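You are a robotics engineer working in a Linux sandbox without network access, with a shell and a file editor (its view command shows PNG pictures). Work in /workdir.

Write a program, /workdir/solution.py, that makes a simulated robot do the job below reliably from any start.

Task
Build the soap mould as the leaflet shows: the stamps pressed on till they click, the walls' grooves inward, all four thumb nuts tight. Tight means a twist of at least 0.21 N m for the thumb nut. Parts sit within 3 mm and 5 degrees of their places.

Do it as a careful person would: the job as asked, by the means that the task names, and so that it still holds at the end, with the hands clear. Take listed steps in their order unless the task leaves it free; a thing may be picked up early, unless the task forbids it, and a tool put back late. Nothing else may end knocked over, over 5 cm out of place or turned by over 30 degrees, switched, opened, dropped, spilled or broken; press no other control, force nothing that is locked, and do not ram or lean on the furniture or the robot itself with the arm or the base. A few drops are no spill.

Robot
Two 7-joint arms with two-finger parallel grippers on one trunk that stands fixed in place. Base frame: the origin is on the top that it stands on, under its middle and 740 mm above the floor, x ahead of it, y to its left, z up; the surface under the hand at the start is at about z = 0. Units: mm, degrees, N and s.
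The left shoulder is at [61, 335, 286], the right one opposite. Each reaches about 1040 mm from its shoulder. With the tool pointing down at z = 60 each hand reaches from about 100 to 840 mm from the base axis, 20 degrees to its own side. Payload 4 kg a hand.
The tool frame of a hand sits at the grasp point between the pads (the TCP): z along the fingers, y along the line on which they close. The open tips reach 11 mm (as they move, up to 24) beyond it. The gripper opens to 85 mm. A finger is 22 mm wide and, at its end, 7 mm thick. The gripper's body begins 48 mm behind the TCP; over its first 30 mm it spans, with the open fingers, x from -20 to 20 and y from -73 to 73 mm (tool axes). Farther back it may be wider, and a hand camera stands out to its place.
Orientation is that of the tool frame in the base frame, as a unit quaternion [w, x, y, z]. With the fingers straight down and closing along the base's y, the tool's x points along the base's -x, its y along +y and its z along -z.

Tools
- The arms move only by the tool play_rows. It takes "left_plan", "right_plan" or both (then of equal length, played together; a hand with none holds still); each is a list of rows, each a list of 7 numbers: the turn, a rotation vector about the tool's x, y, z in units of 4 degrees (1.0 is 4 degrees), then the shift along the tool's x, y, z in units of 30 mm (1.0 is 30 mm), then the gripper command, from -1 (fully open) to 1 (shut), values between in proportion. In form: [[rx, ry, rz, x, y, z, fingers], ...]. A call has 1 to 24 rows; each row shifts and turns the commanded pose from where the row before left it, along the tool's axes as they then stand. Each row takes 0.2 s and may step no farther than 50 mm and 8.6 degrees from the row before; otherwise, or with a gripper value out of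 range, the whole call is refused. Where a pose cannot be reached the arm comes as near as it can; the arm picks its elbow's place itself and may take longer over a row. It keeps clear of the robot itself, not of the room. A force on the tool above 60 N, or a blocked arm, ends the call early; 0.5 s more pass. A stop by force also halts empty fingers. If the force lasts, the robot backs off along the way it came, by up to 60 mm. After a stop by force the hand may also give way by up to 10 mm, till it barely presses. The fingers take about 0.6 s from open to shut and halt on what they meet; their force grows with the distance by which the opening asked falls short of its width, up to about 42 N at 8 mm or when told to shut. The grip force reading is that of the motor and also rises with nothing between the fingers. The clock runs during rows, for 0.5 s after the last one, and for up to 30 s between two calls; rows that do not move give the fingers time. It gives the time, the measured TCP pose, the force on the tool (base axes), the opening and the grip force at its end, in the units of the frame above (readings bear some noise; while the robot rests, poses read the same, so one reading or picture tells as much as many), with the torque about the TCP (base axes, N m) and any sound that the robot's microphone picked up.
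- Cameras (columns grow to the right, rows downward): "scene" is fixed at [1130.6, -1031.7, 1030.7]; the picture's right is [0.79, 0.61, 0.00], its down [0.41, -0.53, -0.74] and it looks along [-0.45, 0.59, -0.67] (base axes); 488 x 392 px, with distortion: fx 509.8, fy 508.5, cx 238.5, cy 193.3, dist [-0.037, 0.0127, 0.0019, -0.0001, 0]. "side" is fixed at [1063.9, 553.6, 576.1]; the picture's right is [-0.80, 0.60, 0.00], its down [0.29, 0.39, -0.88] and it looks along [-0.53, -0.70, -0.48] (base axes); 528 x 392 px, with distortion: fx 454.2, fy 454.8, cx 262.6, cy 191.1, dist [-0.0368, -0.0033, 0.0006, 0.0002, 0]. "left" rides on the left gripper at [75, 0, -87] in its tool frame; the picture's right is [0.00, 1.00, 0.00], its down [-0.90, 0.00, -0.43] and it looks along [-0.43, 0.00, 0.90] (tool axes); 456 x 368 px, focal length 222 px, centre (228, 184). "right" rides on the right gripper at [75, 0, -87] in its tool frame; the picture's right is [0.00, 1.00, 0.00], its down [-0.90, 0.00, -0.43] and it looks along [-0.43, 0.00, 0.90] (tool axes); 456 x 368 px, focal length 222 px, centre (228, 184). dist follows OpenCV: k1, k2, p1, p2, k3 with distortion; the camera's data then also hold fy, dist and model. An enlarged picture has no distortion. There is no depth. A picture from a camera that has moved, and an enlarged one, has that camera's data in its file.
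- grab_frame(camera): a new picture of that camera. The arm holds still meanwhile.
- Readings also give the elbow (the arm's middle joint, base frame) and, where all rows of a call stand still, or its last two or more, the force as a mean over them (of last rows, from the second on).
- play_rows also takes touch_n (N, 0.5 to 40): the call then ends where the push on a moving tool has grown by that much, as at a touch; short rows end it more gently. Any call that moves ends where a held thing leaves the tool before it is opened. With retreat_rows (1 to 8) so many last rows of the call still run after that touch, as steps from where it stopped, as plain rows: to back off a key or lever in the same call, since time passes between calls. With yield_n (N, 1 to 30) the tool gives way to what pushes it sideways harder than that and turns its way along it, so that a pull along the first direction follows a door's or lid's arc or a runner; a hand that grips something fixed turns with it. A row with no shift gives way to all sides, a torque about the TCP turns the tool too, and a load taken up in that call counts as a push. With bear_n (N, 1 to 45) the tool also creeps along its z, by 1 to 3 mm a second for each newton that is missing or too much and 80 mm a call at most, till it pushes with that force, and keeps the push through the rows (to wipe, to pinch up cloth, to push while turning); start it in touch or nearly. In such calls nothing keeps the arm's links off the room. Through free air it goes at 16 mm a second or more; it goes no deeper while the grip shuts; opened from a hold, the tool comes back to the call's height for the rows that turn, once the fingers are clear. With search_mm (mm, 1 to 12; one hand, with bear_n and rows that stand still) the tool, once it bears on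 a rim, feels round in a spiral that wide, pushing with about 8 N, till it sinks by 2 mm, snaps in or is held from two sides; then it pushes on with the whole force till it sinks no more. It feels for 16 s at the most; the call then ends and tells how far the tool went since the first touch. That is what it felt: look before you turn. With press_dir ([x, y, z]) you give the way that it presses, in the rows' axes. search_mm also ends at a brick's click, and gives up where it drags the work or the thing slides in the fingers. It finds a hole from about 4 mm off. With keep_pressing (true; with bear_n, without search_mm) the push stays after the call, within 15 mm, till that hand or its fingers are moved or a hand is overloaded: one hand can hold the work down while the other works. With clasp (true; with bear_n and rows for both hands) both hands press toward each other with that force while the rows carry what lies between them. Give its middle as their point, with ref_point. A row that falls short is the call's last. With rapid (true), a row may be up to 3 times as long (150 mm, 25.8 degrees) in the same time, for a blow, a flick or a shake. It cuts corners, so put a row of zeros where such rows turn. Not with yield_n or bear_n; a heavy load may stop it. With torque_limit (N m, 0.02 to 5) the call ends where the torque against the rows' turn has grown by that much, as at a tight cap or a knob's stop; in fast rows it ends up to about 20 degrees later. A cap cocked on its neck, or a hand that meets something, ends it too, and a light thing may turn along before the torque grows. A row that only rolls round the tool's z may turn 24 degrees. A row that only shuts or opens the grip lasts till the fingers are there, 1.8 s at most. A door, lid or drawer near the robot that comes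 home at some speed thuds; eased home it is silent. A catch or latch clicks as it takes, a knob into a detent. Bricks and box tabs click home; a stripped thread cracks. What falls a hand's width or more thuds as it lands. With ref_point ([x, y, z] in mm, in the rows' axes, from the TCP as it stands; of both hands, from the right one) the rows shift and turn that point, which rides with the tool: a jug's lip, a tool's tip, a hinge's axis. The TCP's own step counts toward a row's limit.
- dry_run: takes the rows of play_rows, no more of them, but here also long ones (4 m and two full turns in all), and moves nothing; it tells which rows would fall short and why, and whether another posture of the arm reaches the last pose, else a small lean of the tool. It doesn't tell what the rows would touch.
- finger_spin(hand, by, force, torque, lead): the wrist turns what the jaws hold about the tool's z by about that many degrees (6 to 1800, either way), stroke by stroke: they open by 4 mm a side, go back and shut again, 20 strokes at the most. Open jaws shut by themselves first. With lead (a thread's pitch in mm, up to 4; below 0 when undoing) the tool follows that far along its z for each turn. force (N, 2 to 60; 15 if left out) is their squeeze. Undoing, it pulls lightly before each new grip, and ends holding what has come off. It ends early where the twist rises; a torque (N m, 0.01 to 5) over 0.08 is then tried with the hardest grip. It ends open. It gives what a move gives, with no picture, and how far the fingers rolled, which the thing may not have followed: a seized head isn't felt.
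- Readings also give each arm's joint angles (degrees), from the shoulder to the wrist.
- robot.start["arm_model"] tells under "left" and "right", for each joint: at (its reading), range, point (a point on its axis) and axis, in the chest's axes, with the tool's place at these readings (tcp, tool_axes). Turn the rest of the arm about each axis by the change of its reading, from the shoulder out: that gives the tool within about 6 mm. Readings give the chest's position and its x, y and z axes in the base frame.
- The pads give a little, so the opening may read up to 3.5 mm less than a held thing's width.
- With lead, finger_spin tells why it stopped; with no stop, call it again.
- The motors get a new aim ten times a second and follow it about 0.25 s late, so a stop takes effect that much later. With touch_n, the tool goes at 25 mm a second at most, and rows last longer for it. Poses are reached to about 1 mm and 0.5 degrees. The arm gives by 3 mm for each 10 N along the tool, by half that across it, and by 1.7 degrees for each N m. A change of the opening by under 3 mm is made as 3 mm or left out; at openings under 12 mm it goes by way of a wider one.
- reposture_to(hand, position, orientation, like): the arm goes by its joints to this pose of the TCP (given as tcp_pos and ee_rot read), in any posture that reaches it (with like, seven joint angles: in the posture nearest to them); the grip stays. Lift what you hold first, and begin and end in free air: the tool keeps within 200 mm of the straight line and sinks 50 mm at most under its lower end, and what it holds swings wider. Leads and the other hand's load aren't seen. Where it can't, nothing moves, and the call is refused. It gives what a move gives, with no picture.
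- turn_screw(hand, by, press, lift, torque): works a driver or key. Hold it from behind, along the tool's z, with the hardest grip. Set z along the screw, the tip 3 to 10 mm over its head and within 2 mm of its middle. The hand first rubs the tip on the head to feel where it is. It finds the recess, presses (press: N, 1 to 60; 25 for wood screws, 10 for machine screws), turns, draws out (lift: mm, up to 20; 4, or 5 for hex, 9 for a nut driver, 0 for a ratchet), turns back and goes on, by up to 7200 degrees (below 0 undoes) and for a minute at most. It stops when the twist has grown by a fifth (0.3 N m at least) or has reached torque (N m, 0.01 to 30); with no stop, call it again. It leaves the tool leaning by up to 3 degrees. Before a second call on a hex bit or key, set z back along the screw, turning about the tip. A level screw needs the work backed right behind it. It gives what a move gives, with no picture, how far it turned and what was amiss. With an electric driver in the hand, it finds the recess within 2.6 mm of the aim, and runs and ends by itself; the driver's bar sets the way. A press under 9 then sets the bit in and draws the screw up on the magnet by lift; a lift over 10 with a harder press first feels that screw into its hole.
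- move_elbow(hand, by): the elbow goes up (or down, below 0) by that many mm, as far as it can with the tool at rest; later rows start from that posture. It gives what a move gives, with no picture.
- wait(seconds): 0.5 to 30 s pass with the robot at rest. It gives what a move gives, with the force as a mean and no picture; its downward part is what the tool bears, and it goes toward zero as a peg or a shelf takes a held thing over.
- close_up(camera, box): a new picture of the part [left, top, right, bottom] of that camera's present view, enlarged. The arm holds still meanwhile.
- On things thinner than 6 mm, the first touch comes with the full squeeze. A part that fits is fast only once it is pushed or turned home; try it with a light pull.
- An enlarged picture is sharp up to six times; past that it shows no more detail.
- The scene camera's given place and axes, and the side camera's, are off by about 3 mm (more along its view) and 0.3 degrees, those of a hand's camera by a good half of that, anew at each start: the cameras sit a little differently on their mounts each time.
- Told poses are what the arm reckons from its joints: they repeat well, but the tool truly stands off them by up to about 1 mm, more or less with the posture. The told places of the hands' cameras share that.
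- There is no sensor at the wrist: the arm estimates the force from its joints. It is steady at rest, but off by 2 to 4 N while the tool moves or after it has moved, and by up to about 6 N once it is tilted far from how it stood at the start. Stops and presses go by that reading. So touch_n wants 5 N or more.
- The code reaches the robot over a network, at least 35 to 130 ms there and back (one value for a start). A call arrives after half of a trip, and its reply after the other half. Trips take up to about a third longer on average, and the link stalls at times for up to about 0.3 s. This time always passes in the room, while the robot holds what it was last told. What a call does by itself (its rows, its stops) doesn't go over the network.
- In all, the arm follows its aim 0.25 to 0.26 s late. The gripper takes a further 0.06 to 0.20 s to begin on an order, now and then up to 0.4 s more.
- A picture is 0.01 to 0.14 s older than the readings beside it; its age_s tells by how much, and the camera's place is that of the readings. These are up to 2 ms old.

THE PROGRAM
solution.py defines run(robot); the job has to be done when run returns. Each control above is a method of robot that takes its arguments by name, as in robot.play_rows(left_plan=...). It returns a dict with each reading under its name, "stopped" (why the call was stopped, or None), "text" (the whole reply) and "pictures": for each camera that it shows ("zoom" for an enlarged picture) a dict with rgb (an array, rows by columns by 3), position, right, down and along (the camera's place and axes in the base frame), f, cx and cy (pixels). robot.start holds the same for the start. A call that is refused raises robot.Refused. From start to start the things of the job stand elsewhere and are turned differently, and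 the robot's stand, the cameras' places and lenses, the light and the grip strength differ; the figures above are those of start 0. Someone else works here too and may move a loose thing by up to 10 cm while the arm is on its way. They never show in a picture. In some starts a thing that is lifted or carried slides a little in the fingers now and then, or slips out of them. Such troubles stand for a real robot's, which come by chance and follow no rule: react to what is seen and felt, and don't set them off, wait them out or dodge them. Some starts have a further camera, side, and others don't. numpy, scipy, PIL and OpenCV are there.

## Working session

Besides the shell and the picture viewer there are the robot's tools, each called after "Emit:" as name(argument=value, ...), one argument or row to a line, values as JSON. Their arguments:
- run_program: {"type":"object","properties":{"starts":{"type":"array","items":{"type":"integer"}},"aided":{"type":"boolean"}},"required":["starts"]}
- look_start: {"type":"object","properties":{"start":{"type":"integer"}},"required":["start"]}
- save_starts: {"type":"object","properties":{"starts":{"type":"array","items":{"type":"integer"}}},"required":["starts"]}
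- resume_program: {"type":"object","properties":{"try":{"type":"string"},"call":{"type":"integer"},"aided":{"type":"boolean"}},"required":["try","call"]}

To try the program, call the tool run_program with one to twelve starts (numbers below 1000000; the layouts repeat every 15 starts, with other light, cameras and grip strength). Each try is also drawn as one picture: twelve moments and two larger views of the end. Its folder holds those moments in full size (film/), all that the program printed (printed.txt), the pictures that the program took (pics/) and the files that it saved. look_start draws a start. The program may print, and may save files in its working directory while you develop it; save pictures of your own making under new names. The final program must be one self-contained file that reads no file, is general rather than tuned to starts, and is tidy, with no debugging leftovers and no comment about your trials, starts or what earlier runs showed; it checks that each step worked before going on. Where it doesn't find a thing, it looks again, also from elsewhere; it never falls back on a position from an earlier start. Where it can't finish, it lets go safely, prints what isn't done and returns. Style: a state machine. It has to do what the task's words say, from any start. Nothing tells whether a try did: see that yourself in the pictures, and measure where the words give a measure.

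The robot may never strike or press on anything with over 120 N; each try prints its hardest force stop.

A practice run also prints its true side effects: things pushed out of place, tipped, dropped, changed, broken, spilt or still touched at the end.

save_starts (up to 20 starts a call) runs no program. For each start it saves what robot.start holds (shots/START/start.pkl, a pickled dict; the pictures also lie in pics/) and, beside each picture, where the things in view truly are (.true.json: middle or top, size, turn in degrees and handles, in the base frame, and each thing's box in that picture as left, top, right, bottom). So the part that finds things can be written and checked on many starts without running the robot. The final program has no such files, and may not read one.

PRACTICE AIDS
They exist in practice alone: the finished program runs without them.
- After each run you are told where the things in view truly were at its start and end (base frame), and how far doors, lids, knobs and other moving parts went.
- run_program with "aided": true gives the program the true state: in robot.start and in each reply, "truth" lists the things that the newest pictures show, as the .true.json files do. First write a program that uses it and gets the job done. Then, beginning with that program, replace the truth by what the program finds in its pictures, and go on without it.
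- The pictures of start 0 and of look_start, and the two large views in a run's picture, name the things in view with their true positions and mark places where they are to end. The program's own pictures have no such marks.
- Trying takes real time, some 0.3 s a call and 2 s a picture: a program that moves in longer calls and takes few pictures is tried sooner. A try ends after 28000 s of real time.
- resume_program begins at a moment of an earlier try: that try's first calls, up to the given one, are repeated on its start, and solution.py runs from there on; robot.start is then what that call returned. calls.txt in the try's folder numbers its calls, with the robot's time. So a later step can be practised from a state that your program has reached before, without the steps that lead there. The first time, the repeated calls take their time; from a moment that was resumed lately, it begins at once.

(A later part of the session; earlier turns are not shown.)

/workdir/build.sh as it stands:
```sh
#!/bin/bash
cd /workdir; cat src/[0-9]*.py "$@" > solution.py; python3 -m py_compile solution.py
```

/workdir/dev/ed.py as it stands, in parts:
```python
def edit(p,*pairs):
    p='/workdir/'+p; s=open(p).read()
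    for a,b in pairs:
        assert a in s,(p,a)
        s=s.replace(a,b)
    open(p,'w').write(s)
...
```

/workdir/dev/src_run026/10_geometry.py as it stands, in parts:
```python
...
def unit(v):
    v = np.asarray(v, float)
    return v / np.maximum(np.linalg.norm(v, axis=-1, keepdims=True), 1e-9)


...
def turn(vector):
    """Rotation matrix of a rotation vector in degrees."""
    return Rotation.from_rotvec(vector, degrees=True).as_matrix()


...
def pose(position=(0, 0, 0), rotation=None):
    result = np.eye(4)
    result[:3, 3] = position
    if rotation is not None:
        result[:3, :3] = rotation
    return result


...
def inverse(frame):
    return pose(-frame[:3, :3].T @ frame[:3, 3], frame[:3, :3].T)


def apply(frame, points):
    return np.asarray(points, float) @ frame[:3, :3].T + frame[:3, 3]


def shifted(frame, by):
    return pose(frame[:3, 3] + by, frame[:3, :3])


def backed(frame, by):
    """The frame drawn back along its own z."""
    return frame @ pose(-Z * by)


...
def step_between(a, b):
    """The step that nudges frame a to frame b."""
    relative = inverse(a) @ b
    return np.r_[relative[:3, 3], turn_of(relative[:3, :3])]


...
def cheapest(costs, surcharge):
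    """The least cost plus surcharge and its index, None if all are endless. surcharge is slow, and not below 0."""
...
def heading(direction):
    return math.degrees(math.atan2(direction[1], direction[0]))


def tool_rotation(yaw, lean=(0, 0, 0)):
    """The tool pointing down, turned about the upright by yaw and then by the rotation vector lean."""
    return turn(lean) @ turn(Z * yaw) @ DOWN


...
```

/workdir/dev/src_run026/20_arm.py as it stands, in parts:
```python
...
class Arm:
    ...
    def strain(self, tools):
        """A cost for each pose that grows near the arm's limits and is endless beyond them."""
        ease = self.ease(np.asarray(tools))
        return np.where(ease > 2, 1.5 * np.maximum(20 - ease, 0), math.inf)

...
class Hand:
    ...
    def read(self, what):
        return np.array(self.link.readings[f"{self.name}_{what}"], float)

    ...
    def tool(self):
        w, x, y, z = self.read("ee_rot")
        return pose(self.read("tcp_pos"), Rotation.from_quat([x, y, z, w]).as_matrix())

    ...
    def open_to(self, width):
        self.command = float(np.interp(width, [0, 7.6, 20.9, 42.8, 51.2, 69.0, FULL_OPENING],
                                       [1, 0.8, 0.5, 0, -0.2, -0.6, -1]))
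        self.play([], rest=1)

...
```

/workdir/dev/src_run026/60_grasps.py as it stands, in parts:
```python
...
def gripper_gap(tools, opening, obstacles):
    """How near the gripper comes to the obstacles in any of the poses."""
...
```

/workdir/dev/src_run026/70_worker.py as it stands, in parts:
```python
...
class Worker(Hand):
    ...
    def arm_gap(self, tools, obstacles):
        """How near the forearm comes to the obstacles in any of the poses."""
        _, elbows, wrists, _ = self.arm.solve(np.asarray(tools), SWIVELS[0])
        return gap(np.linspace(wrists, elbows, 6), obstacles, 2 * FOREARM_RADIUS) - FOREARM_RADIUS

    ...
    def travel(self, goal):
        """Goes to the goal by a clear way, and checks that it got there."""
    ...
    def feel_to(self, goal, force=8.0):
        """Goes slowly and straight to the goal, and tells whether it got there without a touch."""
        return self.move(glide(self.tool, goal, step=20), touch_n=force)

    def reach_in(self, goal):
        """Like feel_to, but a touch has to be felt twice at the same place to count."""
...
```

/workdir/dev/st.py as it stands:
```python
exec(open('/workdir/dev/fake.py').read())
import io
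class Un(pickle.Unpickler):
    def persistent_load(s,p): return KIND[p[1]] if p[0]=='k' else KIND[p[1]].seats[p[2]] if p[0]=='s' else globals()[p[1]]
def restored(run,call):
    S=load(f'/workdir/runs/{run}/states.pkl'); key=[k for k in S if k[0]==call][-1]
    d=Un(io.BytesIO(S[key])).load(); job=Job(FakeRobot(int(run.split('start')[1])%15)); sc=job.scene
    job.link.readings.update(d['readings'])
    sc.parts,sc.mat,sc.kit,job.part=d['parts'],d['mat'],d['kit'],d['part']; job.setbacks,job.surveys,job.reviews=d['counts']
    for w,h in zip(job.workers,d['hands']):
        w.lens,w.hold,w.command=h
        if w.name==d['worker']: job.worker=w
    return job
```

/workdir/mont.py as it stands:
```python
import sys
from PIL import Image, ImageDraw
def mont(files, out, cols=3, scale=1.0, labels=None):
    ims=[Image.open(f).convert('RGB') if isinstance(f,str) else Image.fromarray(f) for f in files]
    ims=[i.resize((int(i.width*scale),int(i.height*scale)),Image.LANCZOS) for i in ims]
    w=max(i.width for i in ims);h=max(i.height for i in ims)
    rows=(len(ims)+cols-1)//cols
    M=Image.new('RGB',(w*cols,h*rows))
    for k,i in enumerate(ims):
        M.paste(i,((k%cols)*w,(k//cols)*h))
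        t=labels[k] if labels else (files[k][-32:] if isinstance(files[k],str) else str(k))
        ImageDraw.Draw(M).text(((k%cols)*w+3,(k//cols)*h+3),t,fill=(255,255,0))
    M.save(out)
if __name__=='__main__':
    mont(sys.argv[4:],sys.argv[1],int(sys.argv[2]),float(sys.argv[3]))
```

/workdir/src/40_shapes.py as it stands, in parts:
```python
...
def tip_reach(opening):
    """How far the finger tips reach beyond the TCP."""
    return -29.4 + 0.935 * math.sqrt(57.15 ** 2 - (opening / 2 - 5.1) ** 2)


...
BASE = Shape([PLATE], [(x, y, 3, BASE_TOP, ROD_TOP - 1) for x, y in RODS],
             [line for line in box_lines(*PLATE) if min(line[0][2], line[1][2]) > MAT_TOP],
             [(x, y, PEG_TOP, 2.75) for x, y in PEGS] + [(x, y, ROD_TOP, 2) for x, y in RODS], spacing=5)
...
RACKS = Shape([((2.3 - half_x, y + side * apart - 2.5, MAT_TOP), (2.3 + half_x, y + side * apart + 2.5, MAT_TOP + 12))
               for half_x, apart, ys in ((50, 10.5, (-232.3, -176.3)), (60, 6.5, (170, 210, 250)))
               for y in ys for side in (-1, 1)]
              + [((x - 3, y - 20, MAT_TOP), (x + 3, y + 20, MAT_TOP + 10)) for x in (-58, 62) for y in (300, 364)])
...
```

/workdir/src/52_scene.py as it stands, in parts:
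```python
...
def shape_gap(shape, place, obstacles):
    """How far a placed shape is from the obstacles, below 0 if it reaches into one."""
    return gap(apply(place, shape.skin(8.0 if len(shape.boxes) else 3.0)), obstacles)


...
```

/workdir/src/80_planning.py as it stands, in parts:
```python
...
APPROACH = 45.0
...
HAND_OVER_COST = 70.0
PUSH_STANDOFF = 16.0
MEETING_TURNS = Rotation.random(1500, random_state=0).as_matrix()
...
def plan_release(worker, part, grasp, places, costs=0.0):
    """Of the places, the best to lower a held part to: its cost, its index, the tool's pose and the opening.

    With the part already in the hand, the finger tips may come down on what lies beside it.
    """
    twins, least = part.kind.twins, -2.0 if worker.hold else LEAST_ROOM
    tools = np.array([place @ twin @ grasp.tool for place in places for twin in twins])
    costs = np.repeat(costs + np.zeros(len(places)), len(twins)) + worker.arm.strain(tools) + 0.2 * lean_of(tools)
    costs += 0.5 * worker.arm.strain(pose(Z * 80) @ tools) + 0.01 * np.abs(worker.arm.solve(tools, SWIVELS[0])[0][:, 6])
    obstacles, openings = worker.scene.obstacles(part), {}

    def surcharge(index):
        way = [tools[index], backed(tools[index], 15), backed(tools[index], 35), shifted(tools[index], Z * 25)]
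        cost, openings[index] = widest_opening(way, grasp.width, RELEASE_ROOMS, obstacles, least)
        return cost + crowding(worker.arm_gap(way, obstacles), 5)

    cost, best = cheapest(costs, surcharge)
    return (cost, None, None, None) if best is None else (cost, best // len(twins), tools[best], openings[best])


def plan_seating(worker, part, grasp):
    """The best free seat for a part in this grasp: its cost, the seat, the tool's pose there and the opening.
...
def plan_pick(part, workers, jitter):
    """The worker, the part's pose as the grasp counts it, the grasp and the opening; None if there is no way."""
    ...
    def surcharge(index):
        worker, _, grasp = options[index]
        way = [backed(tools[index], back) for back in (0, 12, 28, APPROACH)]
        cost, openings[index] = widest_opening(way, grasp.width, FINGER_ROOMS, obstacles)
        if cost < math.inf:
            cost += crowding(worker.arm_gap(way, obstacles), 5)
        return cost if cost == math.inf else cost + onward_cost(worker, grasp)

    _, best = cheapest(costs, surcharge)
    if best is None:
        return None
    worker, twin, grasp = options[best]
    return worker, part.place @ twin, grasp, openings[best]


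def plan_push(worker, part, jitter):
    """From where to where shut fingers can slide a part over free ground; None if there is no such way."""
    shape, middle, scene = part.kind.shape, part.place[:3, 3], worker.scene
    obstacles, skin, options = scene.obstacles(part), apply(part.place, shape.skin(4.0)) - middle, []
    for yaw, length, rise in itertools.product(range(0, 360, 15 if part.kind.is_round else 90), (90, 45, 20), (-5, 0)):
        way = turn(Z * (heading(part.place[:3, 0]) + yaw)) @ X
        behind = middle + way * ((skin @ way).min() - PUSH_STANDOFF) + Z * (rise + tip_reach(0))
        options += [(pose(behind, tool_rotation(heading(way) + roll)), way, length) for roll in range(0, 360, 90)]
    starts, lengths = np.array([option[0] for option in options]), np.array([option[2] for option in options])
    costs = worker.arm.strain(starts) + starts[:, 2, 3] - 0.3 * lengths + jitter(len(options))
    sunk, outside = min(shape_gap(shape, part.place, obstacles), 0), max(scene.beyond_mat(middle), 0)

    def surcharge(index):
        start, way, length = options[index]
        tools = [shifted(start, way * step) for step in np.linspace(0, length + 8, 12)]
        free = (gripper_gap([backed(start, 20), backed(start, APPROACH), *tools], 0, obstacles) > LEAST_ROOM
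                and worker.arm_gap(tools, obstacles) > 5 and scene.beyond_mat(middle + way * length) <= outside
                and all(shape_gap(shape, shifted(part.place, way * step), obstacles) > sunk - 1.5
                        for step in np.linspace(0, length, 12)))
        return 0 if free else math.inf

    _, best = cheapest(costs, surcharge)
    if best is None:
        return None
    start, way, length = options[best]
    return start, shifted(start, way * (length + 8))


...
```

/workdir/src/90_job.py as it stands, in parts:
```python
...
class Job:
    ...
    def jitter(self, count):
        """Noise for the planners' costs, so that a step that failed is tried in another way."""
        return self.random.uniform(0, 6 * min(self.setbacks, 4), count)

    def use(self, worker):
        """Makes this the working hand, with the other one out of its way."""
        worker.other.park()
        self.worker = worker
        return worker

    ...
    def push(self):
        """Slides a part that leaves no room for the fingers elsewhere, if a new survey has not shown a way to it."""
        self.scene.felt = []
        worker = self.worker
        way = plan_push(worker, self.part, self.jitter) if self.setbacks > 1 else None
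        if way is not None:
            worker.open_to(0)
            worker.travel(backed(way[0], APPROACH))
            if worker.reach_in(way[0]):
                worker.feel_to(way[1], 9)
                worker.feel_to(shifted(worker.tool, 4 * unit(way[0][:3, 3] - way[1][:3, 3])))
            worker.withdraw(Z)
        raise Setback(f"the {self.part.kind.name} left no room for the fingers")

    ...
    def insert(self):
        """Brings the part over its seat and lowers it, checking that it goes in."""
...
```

```bash
cd /workdir && cat > /tmp/p2.py <<'EOF'
exec(open('/workdir/dev/st.py').read())
print(BASE.boxes, RACKS.boxes)
for c in (648,690):
  job=restored('027_start103',c); K=inverse(job.scene.kit); part=job.part; print(step_between(job.scene.mat,job.scene.kit),(K@part.place))
  for worker in job.workers:
    shape, middle, scene = part.kind.shape, part.place[:3, 3], worker.scene
    obstacles, skin = scene.obstacles(part), apply(part.place, shape.skin(4.0)) - middle
    print(worker.name,'sunk',shape_gap(shape, part.place, obstacles))
    for yaw,length in itertools.product((0,90,180,270),(90,20)):
        way = turn(Z * (heading(part.place[:3, 0]) + yaw)) @ X
        behind = middle + way * ((skin @ way).min() - PUSH_STANDOFF) + Z * (0 + tip_reach(0))
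        r=[]
        for roll in range(0,360,90):
            start=pose(behind, tool_rotation(heading(way) + roll)); tools = [shifted(start, way * step) for step in np.linspace(0, length + 8, 12)]
            r.append((round(gripper_gap([backed(start, 20), backed(start, APPROACH), *tools], 0, obstacles)),round(worker.arm_gap(tools, obstacles)),float(worker.arm.strain(start[None])[0].round())))
        print(yaw,length,r,round(min(shape_gap(shape, shifted(part.place, way * step), obstacles) for step in np.linspace(0, length, 12)),1))
EOF
timeout 300 python3 -u /tmp/p2.py; cat src/60_grasps.py
```

```text
[[[-104.8 -129.9   14. ]
  [ 104.8  129.9   31. ]]] [[[ -47.7 -245.3   14. ]
  [  52.3 -240.3   26. ]]

 [[ -47.7 -224.3   14. ]
  [  52.3 -219.3   26. ]]

 [[ -47.7 -189.3   14. ]
  [  52.3 -184.3   26. ]]

 [[ -47.7 -168.3   14. ]
  [  52.3 -163.3   26. ]]

 [[ -57.7  161.    14. ]
  [  62.3  166.    26. ]]

 [[ -57.7  174.    14. ]
  [  62.3  179.    26. ]]

 [[ -57.7  201.    14. ]
  [  62.3  206.    26. ]]

 [[ -57.7  214.    14. ]
  [  62.3  219.    26. ]]

 [[ -57.7  241.    14. ]
  [  62.3  246.    26. ]]

 [[ -57.7  254.    14. ]
  [  62.3  259.    26. ]]

 [[ -61.   280.    14. ]
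  [ -55.   320.    24. ]]

 [[ -61.   344.    14. ]
  [ -55.   384.    24. ]]

 [[  59.   280.    14. ]
  [  65.   320.    24. ]]

 [[  59.   344.    14. ]
  [  65.   384.    24. ]]]
[ 0.77  0.91  0.09 -0.    0.01 -0.02] [[  1.     0.     0.     5.17]
 [  0.     0.54  -0.84 141.87]
 [ -0.     0.84   0.54  27.21]
 [  0.     0.     0.     1.  ]]
left sunk -0.6427453242018828
0 90 [(-8, 50, 0.0), (1, 50, 0.0), (-8, 50, 0.0), (1, 50, 11.0)] -3.2
0 20 [(-8, 50, 0.0), (1, 50, 0.0), (-8, 50, 0.0), (1, 50, 11.0)] -0.7
90 90 [(-4, 50, 0.0), (-4, 50, 0.0), (-4, 50, 0.0), (-4, 50, 0.0)] -2.5
90 20 [(-4, 50, 0.0), (-4, 50, 0.0), (-4, 50, 0.0), (-4, 50, 0.0)] -2.5
180 90 [(-8, 50, 0.0), (1, 50, 0.0), (-8, 50, 11.0), (1, 50, 0.0)] -0.7
180 20 [(-8, 50, 0.0), (1, 50, 0.0), (-8, 50, 11.0), (1, 50, 0.0)] -0.7
270 90 [(-4, 50, 0.0), (-4, 50, 0.0), (-4, 50, 0.0), (-4, 50, 0.0)] -8.5
270 20 [(1, 50, 0.0), (1, 50, 0.0), (1, 50, 0.0), (1, 50, 0.0)] -5.8
right sunk -0.6427453242018828
0 90 [(-8, 50, 0.0), (1, 50, inf), (-8, 50, 0.0), (1, 50, 0.0)] -3.2
0 20 [(-8, 50, 0.0), (1, 50, inf), (-8, 50, 0.0), (1, 50, 0.0)] -0.7
90 90 [(-4, 50, 19.0), (-4, 50, 0.0), (-4, 50, 0.0), (-4, 50, 0.0)] -2.5
90 20 [(-4, 50, 19.0), (-4, 50, 0.0), (-4, 50, 0.0), (-4, 50, 0.0)] -2.5
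180 90 [(-8, 50, inf), (1, 50, inf), (-8, 50, inf), (1, 50, inf)] -0.7
180 20 [(-8, 50, inf), (1, 50, inf), (-8, 50, inf), (1, 50, inf)] -0.7
270 90 [(-4, 50, 17.0), (-4, 50, 17.0), (-4, 50, 23.0), (-4, 50, 17.0)] -8.5
270 20 [(1, 50, 17.0), (1, 50, 17.0), (1, 50, 23.0), (1, 50, 17.0)] -5.8
[ 0.53  0.81  0.12 -0.    0.01 -0.05] [[  1.     0.     0.01   5.24]
 [  0.01   0.54  -0.84 140.88]
 [ -0.     0.84   0.54  26.93]
 [  0.     0.     0.     1.  ]]
left sunk -0.3093470094341111
0 90 [(-8, 50, 0.0), (-1, 50, 0.0), (-8, 50, 0.0), (-1, 50, 11.0)] -3.0
0 20 [(-8, 50, 0.0), (-1, 50, 0.0), (-8, 50, 0.0), (-1, 50, 11.0)] -0.3
90 90 [(-4, 50, 0.0), (-4, 50, 0.0), (-4, 50, 0.0), (-4, 50, 0.0)] -2.5
90 20 [(-4, 50, 0.0), (-4, 50, 0.0), (-4, 50, 0.0), (-4, 50, 0.0)] -2.5
180 90 [(-8, 50, 0.0), (0, 50, 0.0), (-8, 50, 11.0), (0, 50, 0.0)] -0.4
180 20 [(-8, 50, 0.0), (0, 50, 0.0), (-8, 50, 11.0), (0, 50, 0.0)] -0.3
270 90 [(-4, 50, 0.0), (-4, 50, 0.0), (-4, 50, 0.0), (-4, 50, 0.0)] -8.2
270 20 [(1, 50, 0.0), (1, 50, 0.0), (1, 50, 0.0), (1, 50, 0.0)] -6.1
right sunk -0.3093470094341111
0 90 [(-8, 50, 0.0), (-1, 50, inf), (-8, 50, 0.0), (-1, 50, 0.0)] -3.0
0 20 [(-8, 50, 0.0), (-1, 50, inf), (-8, 50, 0.0), (-1, 50, 0.0)] -0.3
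90 90 [(-4, 50, 19.0), (-4, 50, 0.0), (-4, 50, 0.0), (-4, 50, 0.0)] -2.5
90 20 [(-4, 50, 19.0), (-4, 50, 0.0), (-4, 50, 0.0), (-4, 50, 0.0)] -2.5
180 90 [(-8, 50, inf), (0, 50, inf), (-8, 50, inf), (0, 50, inf)] -0.4
180 20 [(-8, 50, inf), (0, 50, inf), (-8, 50, inf), (0, 50, inf)] -0.3
270 90 [(-4, 50, 16.0), (-4, 50, 16.0), (-4, 50, 23.0), (-4, 50, 16.0)] -8.2
270 20 [(1, 50, 16.0), (1, 50, 16.0), (1, 50, 23.0), (1, 50, 16.0)] -6.1

# ---------------------------------------------------------------- grasps

PAD_HALF_WIDTH = 11.0
STEEPEST_SEATING = 50.0
LEAST_ROOM = 0.8


@dataclasses.dataclass(frozen=True, eq=False)
class Grasp:
    """The tool's pose in a part's frame, the part's width there, and a cost for how poor a hold it is."""

    tool: np.ndarray
    width: float
    cost: float = 0.0

    @property
    def can_seat(self):
        """Whether the hand comes from far enough above the part to put it into the mould."""
        return angle_between(self.tool[:3, 2], -Z) < STEEPEST_SEATING

    def taken_at(self, tool):
        """This grasp as it comes out if the fingers shut a little off it: the pads centre and square the part."""
        return Grasp(nudged(self.tool, step_between(self.tool, tool) * (1, 0, 1, 0, 1, 0)), self.width)


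def rim_grasp(shape, tilt, depth):
    """A pinch across a disc in which the pads reach just so far past its middle plane."""
    width, rotation = 2 * shape.high[0], turn(Y * tilt) @ DOWN
    corner = np.array([np.interp(tilt, [0, 15, 30, 45, 60, 90], [PAD_HALF_WIDTH, 6, 2.5, 0, -2.5, -6]), 0, -depth])
    return pose(corner - rotation @ (-PAD_HALF_WIDTH, 0, tip_reach(width)), rotation), width


def rim_grasps(shape):
    for tilt, (depth, cost), flip in itertools.product(range(0, 91, 15), ((7, 0), (4.3, 3), (2.8, 12)), HALF_TURNS[:2]):
        tool, width = rim_grasp(shape, tilt, depth)
        yield flip @ tool, width, cost + 0.3 * min(tilt, 45)


def slab_grasps(shape):
    offsets = [offset for offset in range(-80, 81, 20) if abs(offset) < shape.high[0] - 15]
    for roll in (0, 90, 180, 270):
        across, height = shape.high[1:] if roll % 180 == 0 else shape.high[:0:-1]
        deepest = min(2 * height - 1.7, 19)
        depths = [deepest, *(depth for depth in (13, 7, 4, 3) if depth < deepest - 3)]
        for depth, offset, tilt in itertools.product(depths, offsets, (0, -15, 15, -30, 30)):
            rotation = turn(Y * tilt) @ DOWN
            tip = np.array([offset, 0, height - depth + PAD_HALF_WIDTH * abs(rotation[2, 0])])
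            if depth > abs(tilt) / 4:
                yield (spun(X * roll) @ pose(tip - rotation[:, 2] * tip_reach(2 * across), rotation), 2 * across,
                       40 * (1 - depth / deepest) + 0.3 * abs(offset) + 0.8 * abs(tilt))


@functools.cache
def grasps_of(kind):
    options = rim_grasps(kind.shape) if kind.is_round else slab_grasps(kind.shape)
    ends_in_view = pose(X * (0 if kind.is_round else -4))
    return [Grasp(tool @ roll @ ends_in_view, width, cost) for tool, width, cost in options for roll in HALF_TURNS[::2]]


@functools.cache
def gripper_points(opening):
    """Points on the fingers, and fewer on the rest of the hand."""
    shape = gripper_shape(opening)
    fine, rough = shape.skin(4.0), shape.skin(12.0)
    fine = fine[(fine[:, 2] > -40) & (shape.distance(fine) > -0.5)]
    return fine, rough[(rough[:, 2] <= -40) & (shape.distance(rough) > -0.5)]


def gripper_gap(tools, opening, obstacles):
    """How near the gripper comes to the obstacles in any of the poses."""
    fingers, rest = gripper_points(round(2 * opening) / 2)
    room = gap(apply_each(tools, fingers), obstacles)
    if room < -2:
        return room
    for rods in (apply(place, ROD_POINTS) for shape, place in obstacles if shape is BASE):
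        room = min(room, gap(rods, [(gripper_shape(round(opening)), tool) for tool in tools]) - 6)
    return min(room, gap(apply_each(tools, rest), obstacles) - 4)


def crowding(room, least):
    """A cost for having little room, endless under the least."""
    return math.inf if room < least else 2.0 * max(5 - room, 0)
```

```bash
cd /workdir && python3 mont.py v/a.png 2 1.5 runs/027_start103/d178_insp.jpg runs/027_start103/d179_insp.jpg runs/027_start103/d187_insp.jpg runs/027_start103/d188_insp.jpg
```

```text
(no output)
```

View /workdir/v/a.png

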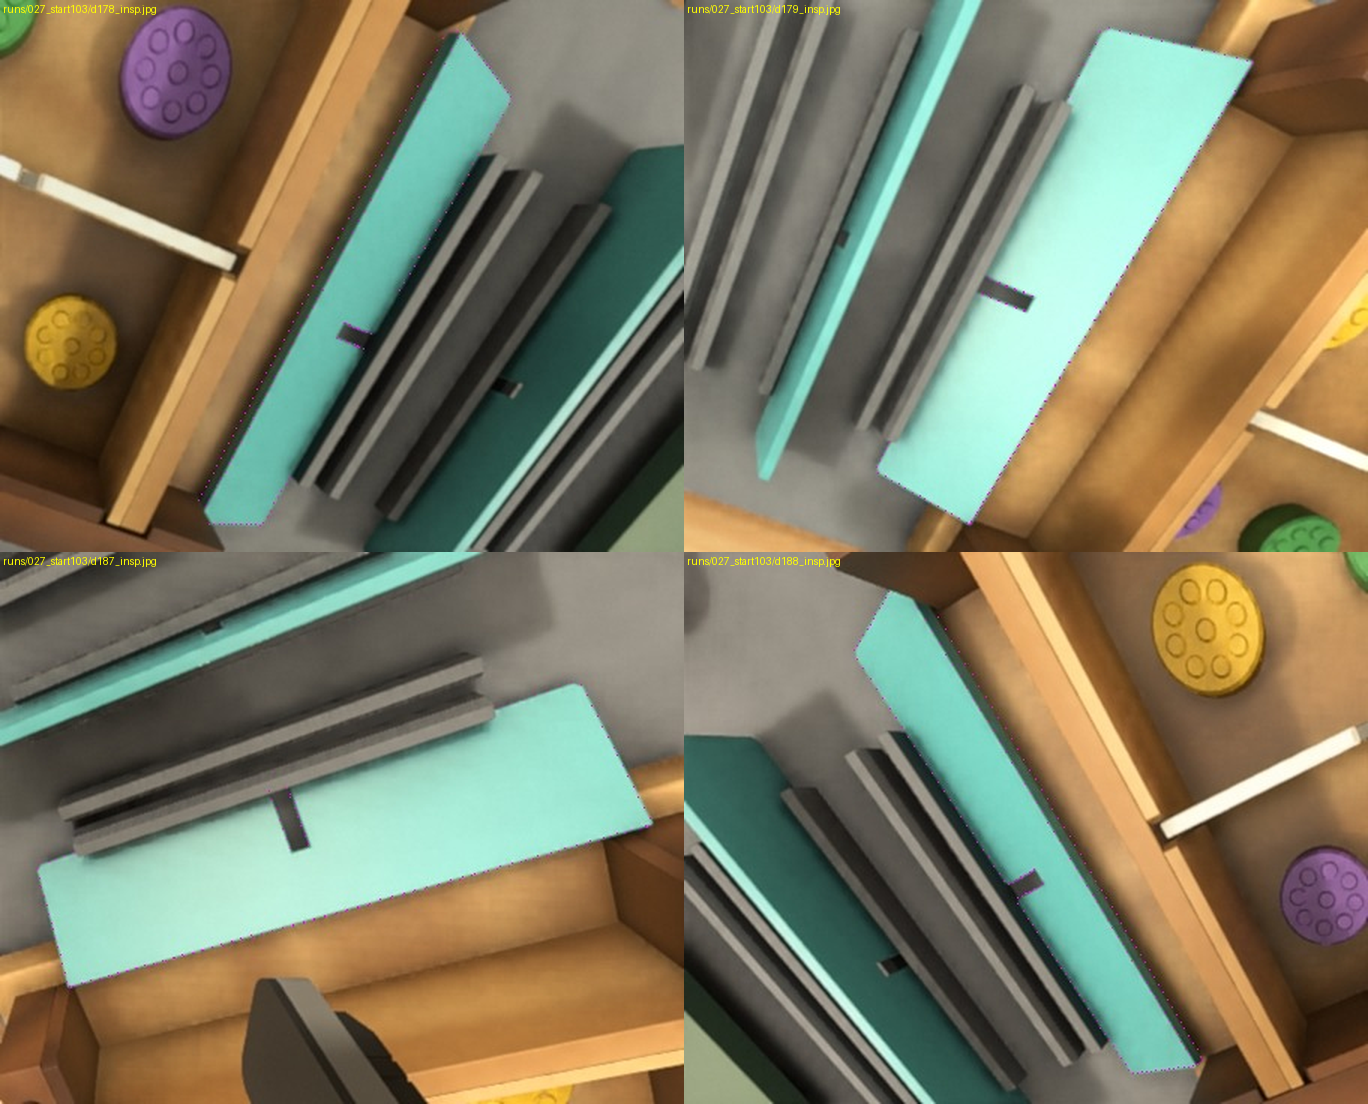

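```bash
cd /workdir && cat > /tmp/e.py <<'EOF'
import sys; sys.path.insert(0,'/workdir')
from dev.ed import *
edit('src/80_planning.py',
('''    for yaw, length, rise in itertools.product(range(0, 360, 15 if part.kind.is_round else 90), (90, 45, 20), (-5, 0)):
        way = turn(Z * (heading(part.place[:3, 0]) + yaw)) @ X
        behind = middle + way * ((skin @ way).min() - PUSH_STANDOFF) + Z * (rise + tip_reach(0))
        options += [(pose(behind, tool_rotation(heading(way) + roll)), way, length) for roll in range(0, 360, 90)]
    starts, lengths = np.array([option[0] for option in options]), np.array([option[2] for option in options])
    costs = worker.arm.strain(starts) + starts[:, 2, 3] - 0.3 * lengths + jitter(len(options))
''','''    for yaw, aside, rise in itertools.product(range(0, 360, 15 if part.kind.is_round else 90), (0, -4, 4), (-5, 0)):
        axes = turn(Z * (heading(part.place[:3, 0]) + yaw))
        behind = middle + axes @ ((skin @ axes[:, 0]).min() - PUSH_STANDOFF, aside, rise + tip_reach(0))
        options += [(pose(behind, axes @ tool_rotation(roll)), axes[:, 0], length, abs(aside) + rise - 0.3 * length)
                    for roll in range(0, 360, 90) for length in PUSH_LENGTHS]
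    starts, ways, lengths, costs = map(np.array, zip(*options))
    costs += worker.arm.strain(starts) + jitter(len(options))
'''),
('''        start, way, length = options[index]
''','''        start, way, length = starts[index], ways[index], lengths[index]
'''),
('''    if best is None:
        return None
    start, way, length = options[best]
    return start, shifted(start, way * (length + 8))
''','''    return None if best is None else (worker, starts[best], shifted(starts[best], ways[best] * (lengths[best] + 8)))
'''),
('''"""From where to where shut fingers can slide a part over free ground; None if there is no such way."""''',
 '''"""The worker, and from where to where its shut fingers can slide a part; None if there is no free way."""'''),
('PUSH_STANDOFF = 16.0','PUSH_STANDOFF, PUSH_LENGTHS = 16.0, (90, 45, 20)'))
edit('src/90_job.py',
('''        worker = self.worker
        way = plan_push(worker, self.part, self.jitter) if self.setbacks > 1 else None
        if way is not None:
            worker.open_to(0)
            worker.travel(backed(way[0], APPROACH))
            if worker.reach_in(way[0]):
                worker.feel_to(way[1], 9)
                worker.feel_to(shifted(worker.tool, 4 * unit(way[0][:3, 3] - way[1][:3, 3])))
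''','''        plan = plan_push(self.worker, self.part, self.jitter) or plan_push(self.worker.other, self.part, self.jitter)
        if plan and self.setbacks > 1:
            worker, start, end = plan
            self.use(worker).open_to(0)
            worker.travel(backed(start, APPROACH))
            if worker.reach_in(start):
                worker.feel_to(end, 9)
                worker.feel_to(shifted(worker.tool, 4 * unit(start[:3, 3] - end[:3, 3])))
'''))
EOF
python3 /tmp/e.py; grep -n "def tool_rotation" -A5 src/*.py; cat > /tmp/p1.py <<'EOF'
exec(open('/workdir/dev/st.py').read())
for c in (648,690):
    job=restored('027_start103',c); K=inverse(job.scene.kit)
    for wk in job.workers:
        t=time.time(); w=plan_push(wk,job.part,job.jitter)
        print(wk.name,job.setbacks,w and [apply(K,T[:3,3]) for T in w[1:]],w and heading((K@w[1])[:3,0]),time.time()-t)
    P=job.part.place
    for d in (-90,-45,-20,20,45,65,90):
        job.part.place=shifted(P,job.scene.kit[:3,0]*d); r=plan_pick(job.part,job.workers,job.jitter); print(d,r and (r[0].name,r[2].tool[:3,3],r[2].width,r[3]))
EOF
timeout 400 python3 -u /tmp/p1.py
```

```text
src/10_geometry.py:119:def tool_rotation(yaw, lean=(0, 0, 0)):
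src/10_geometry.py-120-    """The tool pointing down, turned about the upright by yaw and then by the rotation vector lean."""
src/10_geometry.py-121-    return turn(lean) @ turn(Z * yaw) @ DOWN
src/10_geometry.py-122-
src/10_geometry.py-123-
src/10_geometry.py-124-def yaw_and_lean(rotation):
left 3 [array([100.71, 142.12,  51.09]), array([  2.71, 141.88,  51.03])] 90.13914312474039 0.08964252471923828
right 3 [array([-90.42, 145.65,  50.97]), array([-62.42, 145.72,  50.99])] 90.13914312474041 0.9959805011749268
-90 ('left', array([-44.  ,  21.63,  -0.  ]), np.float64(42.0), np.float64(58.0))
-45 None
-20 None
20 None
45 None
65 None
90 None
left 4 [array([100.76, 145.38,  50.8 ]), array([  2.76, 144.88,  50.74])] -89.70879508148586 0.6610941886901855
right 4 [array([-90.35, 144.41,  50.69]), array([-62.35, 144.55,  50.7 ])] 90.29120491851415 0.9522349834442139
-90 ('left', array([-44.  ,  21.63,  -0.  ]), np.float64(42.0), np.float64(58.0))
-45 None
-20 None
20 None
45 None
65 None
90 None
```

```bash
cd /workdir && cat > /tmp/e.py <<'EOF'
import sys; sys.path.insert(0,'/workdir')
from dev.ed import *
edit('src/80_planning.py',
('''    _, best = cheapest(costs, surcharge)
    return None if best is None else (worker, starts[best], shifted(starts[best], ways[best] * (lengths[best] + 8)))
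''','''    cost, best = cheapest(costs, surcharge)
    if best is None:
        return cost, worker, None, None
    return cost, worker, starts[best], shifted(starts[best], ways[best] * (lengths[best] + 8))
'''),
('''"""The worker, and from where to where its shut fingers can slide a part; None if there is no free way."""''',
 '''"""The best way for shut fingers to slide a part over free ground: its cost, the worker, its start and end."""'''))
edit('src/90_job.py',
('''        plan = plan_push(self.worker, self.part, self.jitter) or plan_push(self.worker.other, self.part, self.jitter)
        if plan and self.setbacks > 1:
            worker, start, end = plan
''','''        plans = [plan_push(worker, self.part, self.jitter) for worker in self.workers]
        _, worker, start, end = min(plans, key=lambda plan: plan[0])
        if start is not None and self.setbacks > 1:
'''))
EOF
python3 /tmp/e.py; sed -i 's/w and \[apply(K,T\[:3,3\]) for T in w\[1:\]\],w and heading((K@w\[1\])\[:3,0\])/w[0],[apply(K,T[:3,3]) for T in w[2:]]/; /P=job.part.place/,$d' /tmp/p1.py; timeout 400 python3 -u /tmp/p1.py; awk 'length>120' src/*.py; ./build.sh dev/dbg.py; cat dev/cfg.json; sed -n 646,650p runs/027_start103/calls.txt | cut -c1-120
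```

```text
left 3 -25.92964527119391 [array([100.71, 142.12,  51.09]), array([  2.71, 141.88,  51.03])] 0.08904457092285156
right 3 2.3009868104430504 [array([-90.42, 145.65,  50.97]), array([-62.42, 145.72,  50.99])] 1.0026922225952148
left 4 -9.119938041769455 [array([100.76, 145.38,  50.8 ]), array([  2.76, 144.88,  50.74])] 0.6435799598693848
right 4 3.734649080590734 [array([-90.35, 144.41,  50.69]), array([-62.35, 144.55,  50.7 ])] 0.9185893535614014
{"max_setbacks":8,"dump":1,"no_tighten":1,"resume":["027_start103",648],"stop_at":["inspect","clamp bar"]}
646 1178.8 s play_rows
647 1180.1 s play_rows
648 1180.2 s close_up
649 1181.4 s play_rows
650 1183.2 s play_rows
```

Emit:
resume_program(
  try="027_start103",
  call=648,
)

```text
start 103: the program ran to its end; ended at 1534 s after 178 calls; force stops 0; side effects: none; picture: runs/028_start103/film.png
truly, at the start (base frame, mm): soap mould base middle [472.0, 55.0, 60.0], turned 84.0 degrees; long mould wall middle [470.0, -389.0, 11.0], turned 173.0 degrees; short mould wall middle [452.0, -176.0, 37.0], turned 174.0 degrees; long mould wall middle [460.0, -241.0, 37.0], turned 174.0 degrees; short mould wall middle [457.0, -121.0, 37.0], turned 174.0 degrees; long divider middle [491.0, 224.0, 35.0], turned 174.0 degrees; cross divider middle [495.0, 263.0, 35.0], turned 174.0 degrees; clamp bar middle [504.0, 353.0, 30.0], turned 174.0 degrees; cross divider middle [499.0, 303.0, 35.0], turned 174.0 degrees; clamp bar middle [510.0, 417.0, 30.0], turned 174.0 degrees; lavender soap stamp middle [680.0, -231.0, 6.0], turned -111.0 degrees; mint soap stamp middle [633.0, -63.0, 20.0], turned -43.0 degrees; honey soap stamp middle [667.0, -337.0, 6.0], turned 110.0 degrees; honey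 soap stamp middle [744.0, 228.0, 6.0], turned -109.0 degrees; mint soap stamp middle [572.0, -210.0, 20.0], turned 68.0 degrees; lavender soap stamp middle [608.0, -151.0, 20.0], turned -101.0 degrees
truly, at the end (base frame, mm): soap mould base middle [474.0, 56.0, 60.0], turned 84.0 degrees; long mould wall middle [560.0, 48.0, 55.0], turned 84.0 degrees; short mould wall middle [465.0, -31.0, 55.0], turned -6.0 degrees; long mould wall middle [388.0, 65.0, 55.0], turned -96.0 degrees; short mould wall middle [482.0, 144.0, 55.0], turned 174.0 degrees; long divider middle [474.0, 56.0, 53.0], turned 84.0 degrees; cross divider middle [477.0, 83.0, 53.0], turned 174.0 degrees; clamp bar middle [504.0, 353.0, 30.0], turned 174.0 degrees; cross divider middle [471.0, 29.0, 53.0], turned -6.0 degrees; clamp bar middle [510.0, 417.0, 30.0], turned 174.0 degrees; lavender soap stamp middle [507.0, -4.0, 38.0], turned -37.0 degrees; mint soap stamp middle [513.0, 52.0, 38.0], turned 75.0 degrees; honey soap stamp middle [518.0, 108.0, 38.0], turned 173.0 degrees; honey soap stamp middle [429.0, 4.0, 38.0], turned 31.0 degrees; mint soap stamp middle [435.0, 60.0, 38.0], turned 42.0 degrees; lavender soap stamp middle [441.0, 116.0, 38.0], turned -36.0 degrees
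Setback 699 the cross divider left no room for the fingers
home 13 setbacks 1 real 3120
```

```bash
cd /workdir; cut -c1-190 runs/028_start103/log.txt | head -90
```

```text
/workdir/runs/028_start103 {'max_setbacks': 8, 'dump': 1, 'no_tighten': 1, 'resume': ['027_start103', 648], 'stop_at': ['inspect', 'clamp bar']}
[648 t1180 r2394 c1] recover cross divider left
[654 t1190 r2412 c1] survey cross divider left
    find_kit_again d[180, 181] support 0.70/0 [ 0.1  1.2 -0.1] tilt 0 yaw -0.1
    search_seats d[182, 183] support 0.18/0 [ 3.1 27.9 51.2] tilt 2 yaw -0.3
    search_seats d[184, 185] support 0.18/0 [  3.8 -27.9  48.7] tilt 1 yaw -0.0
    found 4 of 4 clamp b [  2. 301.  30.] 179; cross d [  2. 211.  35.] 0; clamp b [  2. 366.  31.] 173; cross d [  6. 143.  27.] 58
    found 4 of 4 thumb n [141. 154.  24.] 4; thumb n [125. 213.  23.] 2; thumb n [228.  51.  12.] 36; thumb n [210. 389.  24.] 7
[685 t1235 r2515 c21] inspect cross divider right
    inspect d[187, 188] cross divider 0.80 [  4.9 139.6  26.7] tilt 57 yaw 0.4
[691 t1266 r2557 c22] pick cross divider right
    pick None
[691 t1266 r2557 c22] push cross divider right
  SETBACK the cross divider left no room for the fingers
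[699 t1292 r2621 c23] recover cross divider left
[705 t1304 r2639 c23] survey cross divider left
    find_kit_again d[189, 190] support 0.71/0 [-0.  -0.1 -0. ] tilt 0 yaw 0.1
    search_seats d[191, 192] support 0.17/0 [-1.5 27.9 57.8] tilt 1 yaw 0.2
    search_seats d[193, 194] support 0.14/0 [ -0.3 -27.2  53.3] tilt 2 yaw -0.1
    found 4 of 4 clamp b [  2. 365.  30.] 180; clamp b [  2. 301.  30.] 178; cross d [  2. 210.  35.] 3; cross d [-89. 143.  27.] 58
    found 4 of 4 thumb n [125. 212.  23.] 2; thumb n [141. 154.  23.] 5; thumb n [210. 388.  24.] 4; thumb n [229.  51.  11.] 37
[737 t1351 r2764 c67] inspect cross divider right
    inspect d[196, 197] cross divider 0.90 [-89.6 139.7  27.3] tilt 57 yaw 179.6
[742 t1391 r2823 c67] pick cross divider right
    pick ('left', 'grasp [ 44.  -21.6   0. ] from 90 w42 c12', 'open', np.float64(58.0), 'lean', 33)
    aim_at d[198] support 0.85/126 [-89.6 140.4  26.8] tilt 57 yaw 179.5
[751 t1414 r2866 c68] carry cross divider left
      held d199 0.80 0.7  
[752 t1414 r2867 c68] hand_over cross divider left
    meet grasp [-24.   0.  26.] from 0 w4 c0 ('[  0. 130. 290.] tilt 25 yaw -177.8', array([64.8 , 25.54]))
      held d200 0.82 0.5  
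    aim_at d[201] support 0.89/203 [ -0.3 128.7 289.9] tilt 25 yaw 2.3
    aim_at d[202] support 0.86/201 [ -0.5 128.5 289.7] tilt 25 yaw 2.3
[767 t1444 r2932 c69] carry cross divider right
      held d203 0.69 0.6  
[768 t1444 r2933 c70] insert cross divider right
      held d204 0.72 0.3  
    look_at_mould d[205] support 0.75/0 [ 0.3 -1.   0.2] tilt 0 yaw 0.1
    fitted [0.45 0.16 0.09] [[0.2, -0.4, -0.2], [0.0, 0.3, -0.1], [0.6, -0.1, 0.0], [-0.2, 0.5, -0.0], [-0.3, 0.0, -0.2]]
      held d206 0.73 0.1  
      held d207 0.73 0.0  
    enter True 0.0 [-5.74 -6.43] [ 0.7  -0.35 -6.08  0.04  0.25  0.23] [ 0.6 -1.2 -0.4]
    lower True [-0.45 -0.06 -0.28 -0.06 -0.21 -0.02] [-2.1 -2.4  5.7]
[783 t1469 r2995 c71] confirm cross divider right
    kit d[208, 209] support 0.80/0 [-0.2 -0.1  0.1] tilt 0 yaw -0.0
    confirm d[210, 211] support 0.89/0 [ -0.  -27.5  52.7] tilt 0 yaw 0.1
[790 t1476 r3006 c72] inspect cross divider right
    inspect d[212, 213] cross divider 0.83 [  1.1 209.3  35. ] tilt 1 yaw -0.1
[798 t1495 r3039 c73] pick cross divider left
    pick ('left', 'grasp [-24.  -0.  26.] from 0 w4 c6', 'open', np.float64(20.0), 'lean', 1)
    aim_at d[214] support 0.90/206 [  1.3 209.5  34.9] tilt 0 yaw -0.2
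[804 t1506 r3059 c74] carry cross divider left
      held d215 0.73 0.2  
[805 t1506 r3061 c75] insert cross divider left
      held d216 0.73 0.4  
    look_at_mould d[217] support 0.74/0 [ 1.   1.4 -0.1] tilt 0 yaw -0.1
    fitted [-0.6   0.09  0.14] [[0.1, -0.4, -0.1], [0.3, 0.6, -0.1], [0.7, -0.0, -0.0], [0.1, 0.7, 0.0], [-0.5, -0.1, -0.2]]
      held d218 0.72 0.1  
      held d219 0.71 0.0  
    enter True 0.0 [-5.65 -5.94] [-0.57  0.25 -5.8  -0.05  0.1  -0.05] [-0.4  0.9 -0.8]
    lower True [ 0.5  -0.8   0.05 -0.16 -0.02 -0.02] [-1.9  1.8  4.5]
[819 t1528 r3110 c77] confirm cross divider left
    kit d[220, 221] support 0.78/0 [-0.1 -0.3 -0. ] tilt 0 yaw 0.0
    confirm d[222, 223] support 0.88/0 [ 1.  27.4 53. ] tilt 0 yaw -0.1
[826 t1534 r3120 c78] inspect clamp bar left
```

```bash
cd /workdir
echo '{"max_setbacks":14,"dump":1}' > dev/cfg.json; ./build.sh dev/dbg.py; rm -rf dev/src_run029; cp -r src dev/src_run029; df -h /workdir | tail -1; du -sh runs
```

```text
/dev/vda        252G   15G   68G  18% /
13G	runs
```

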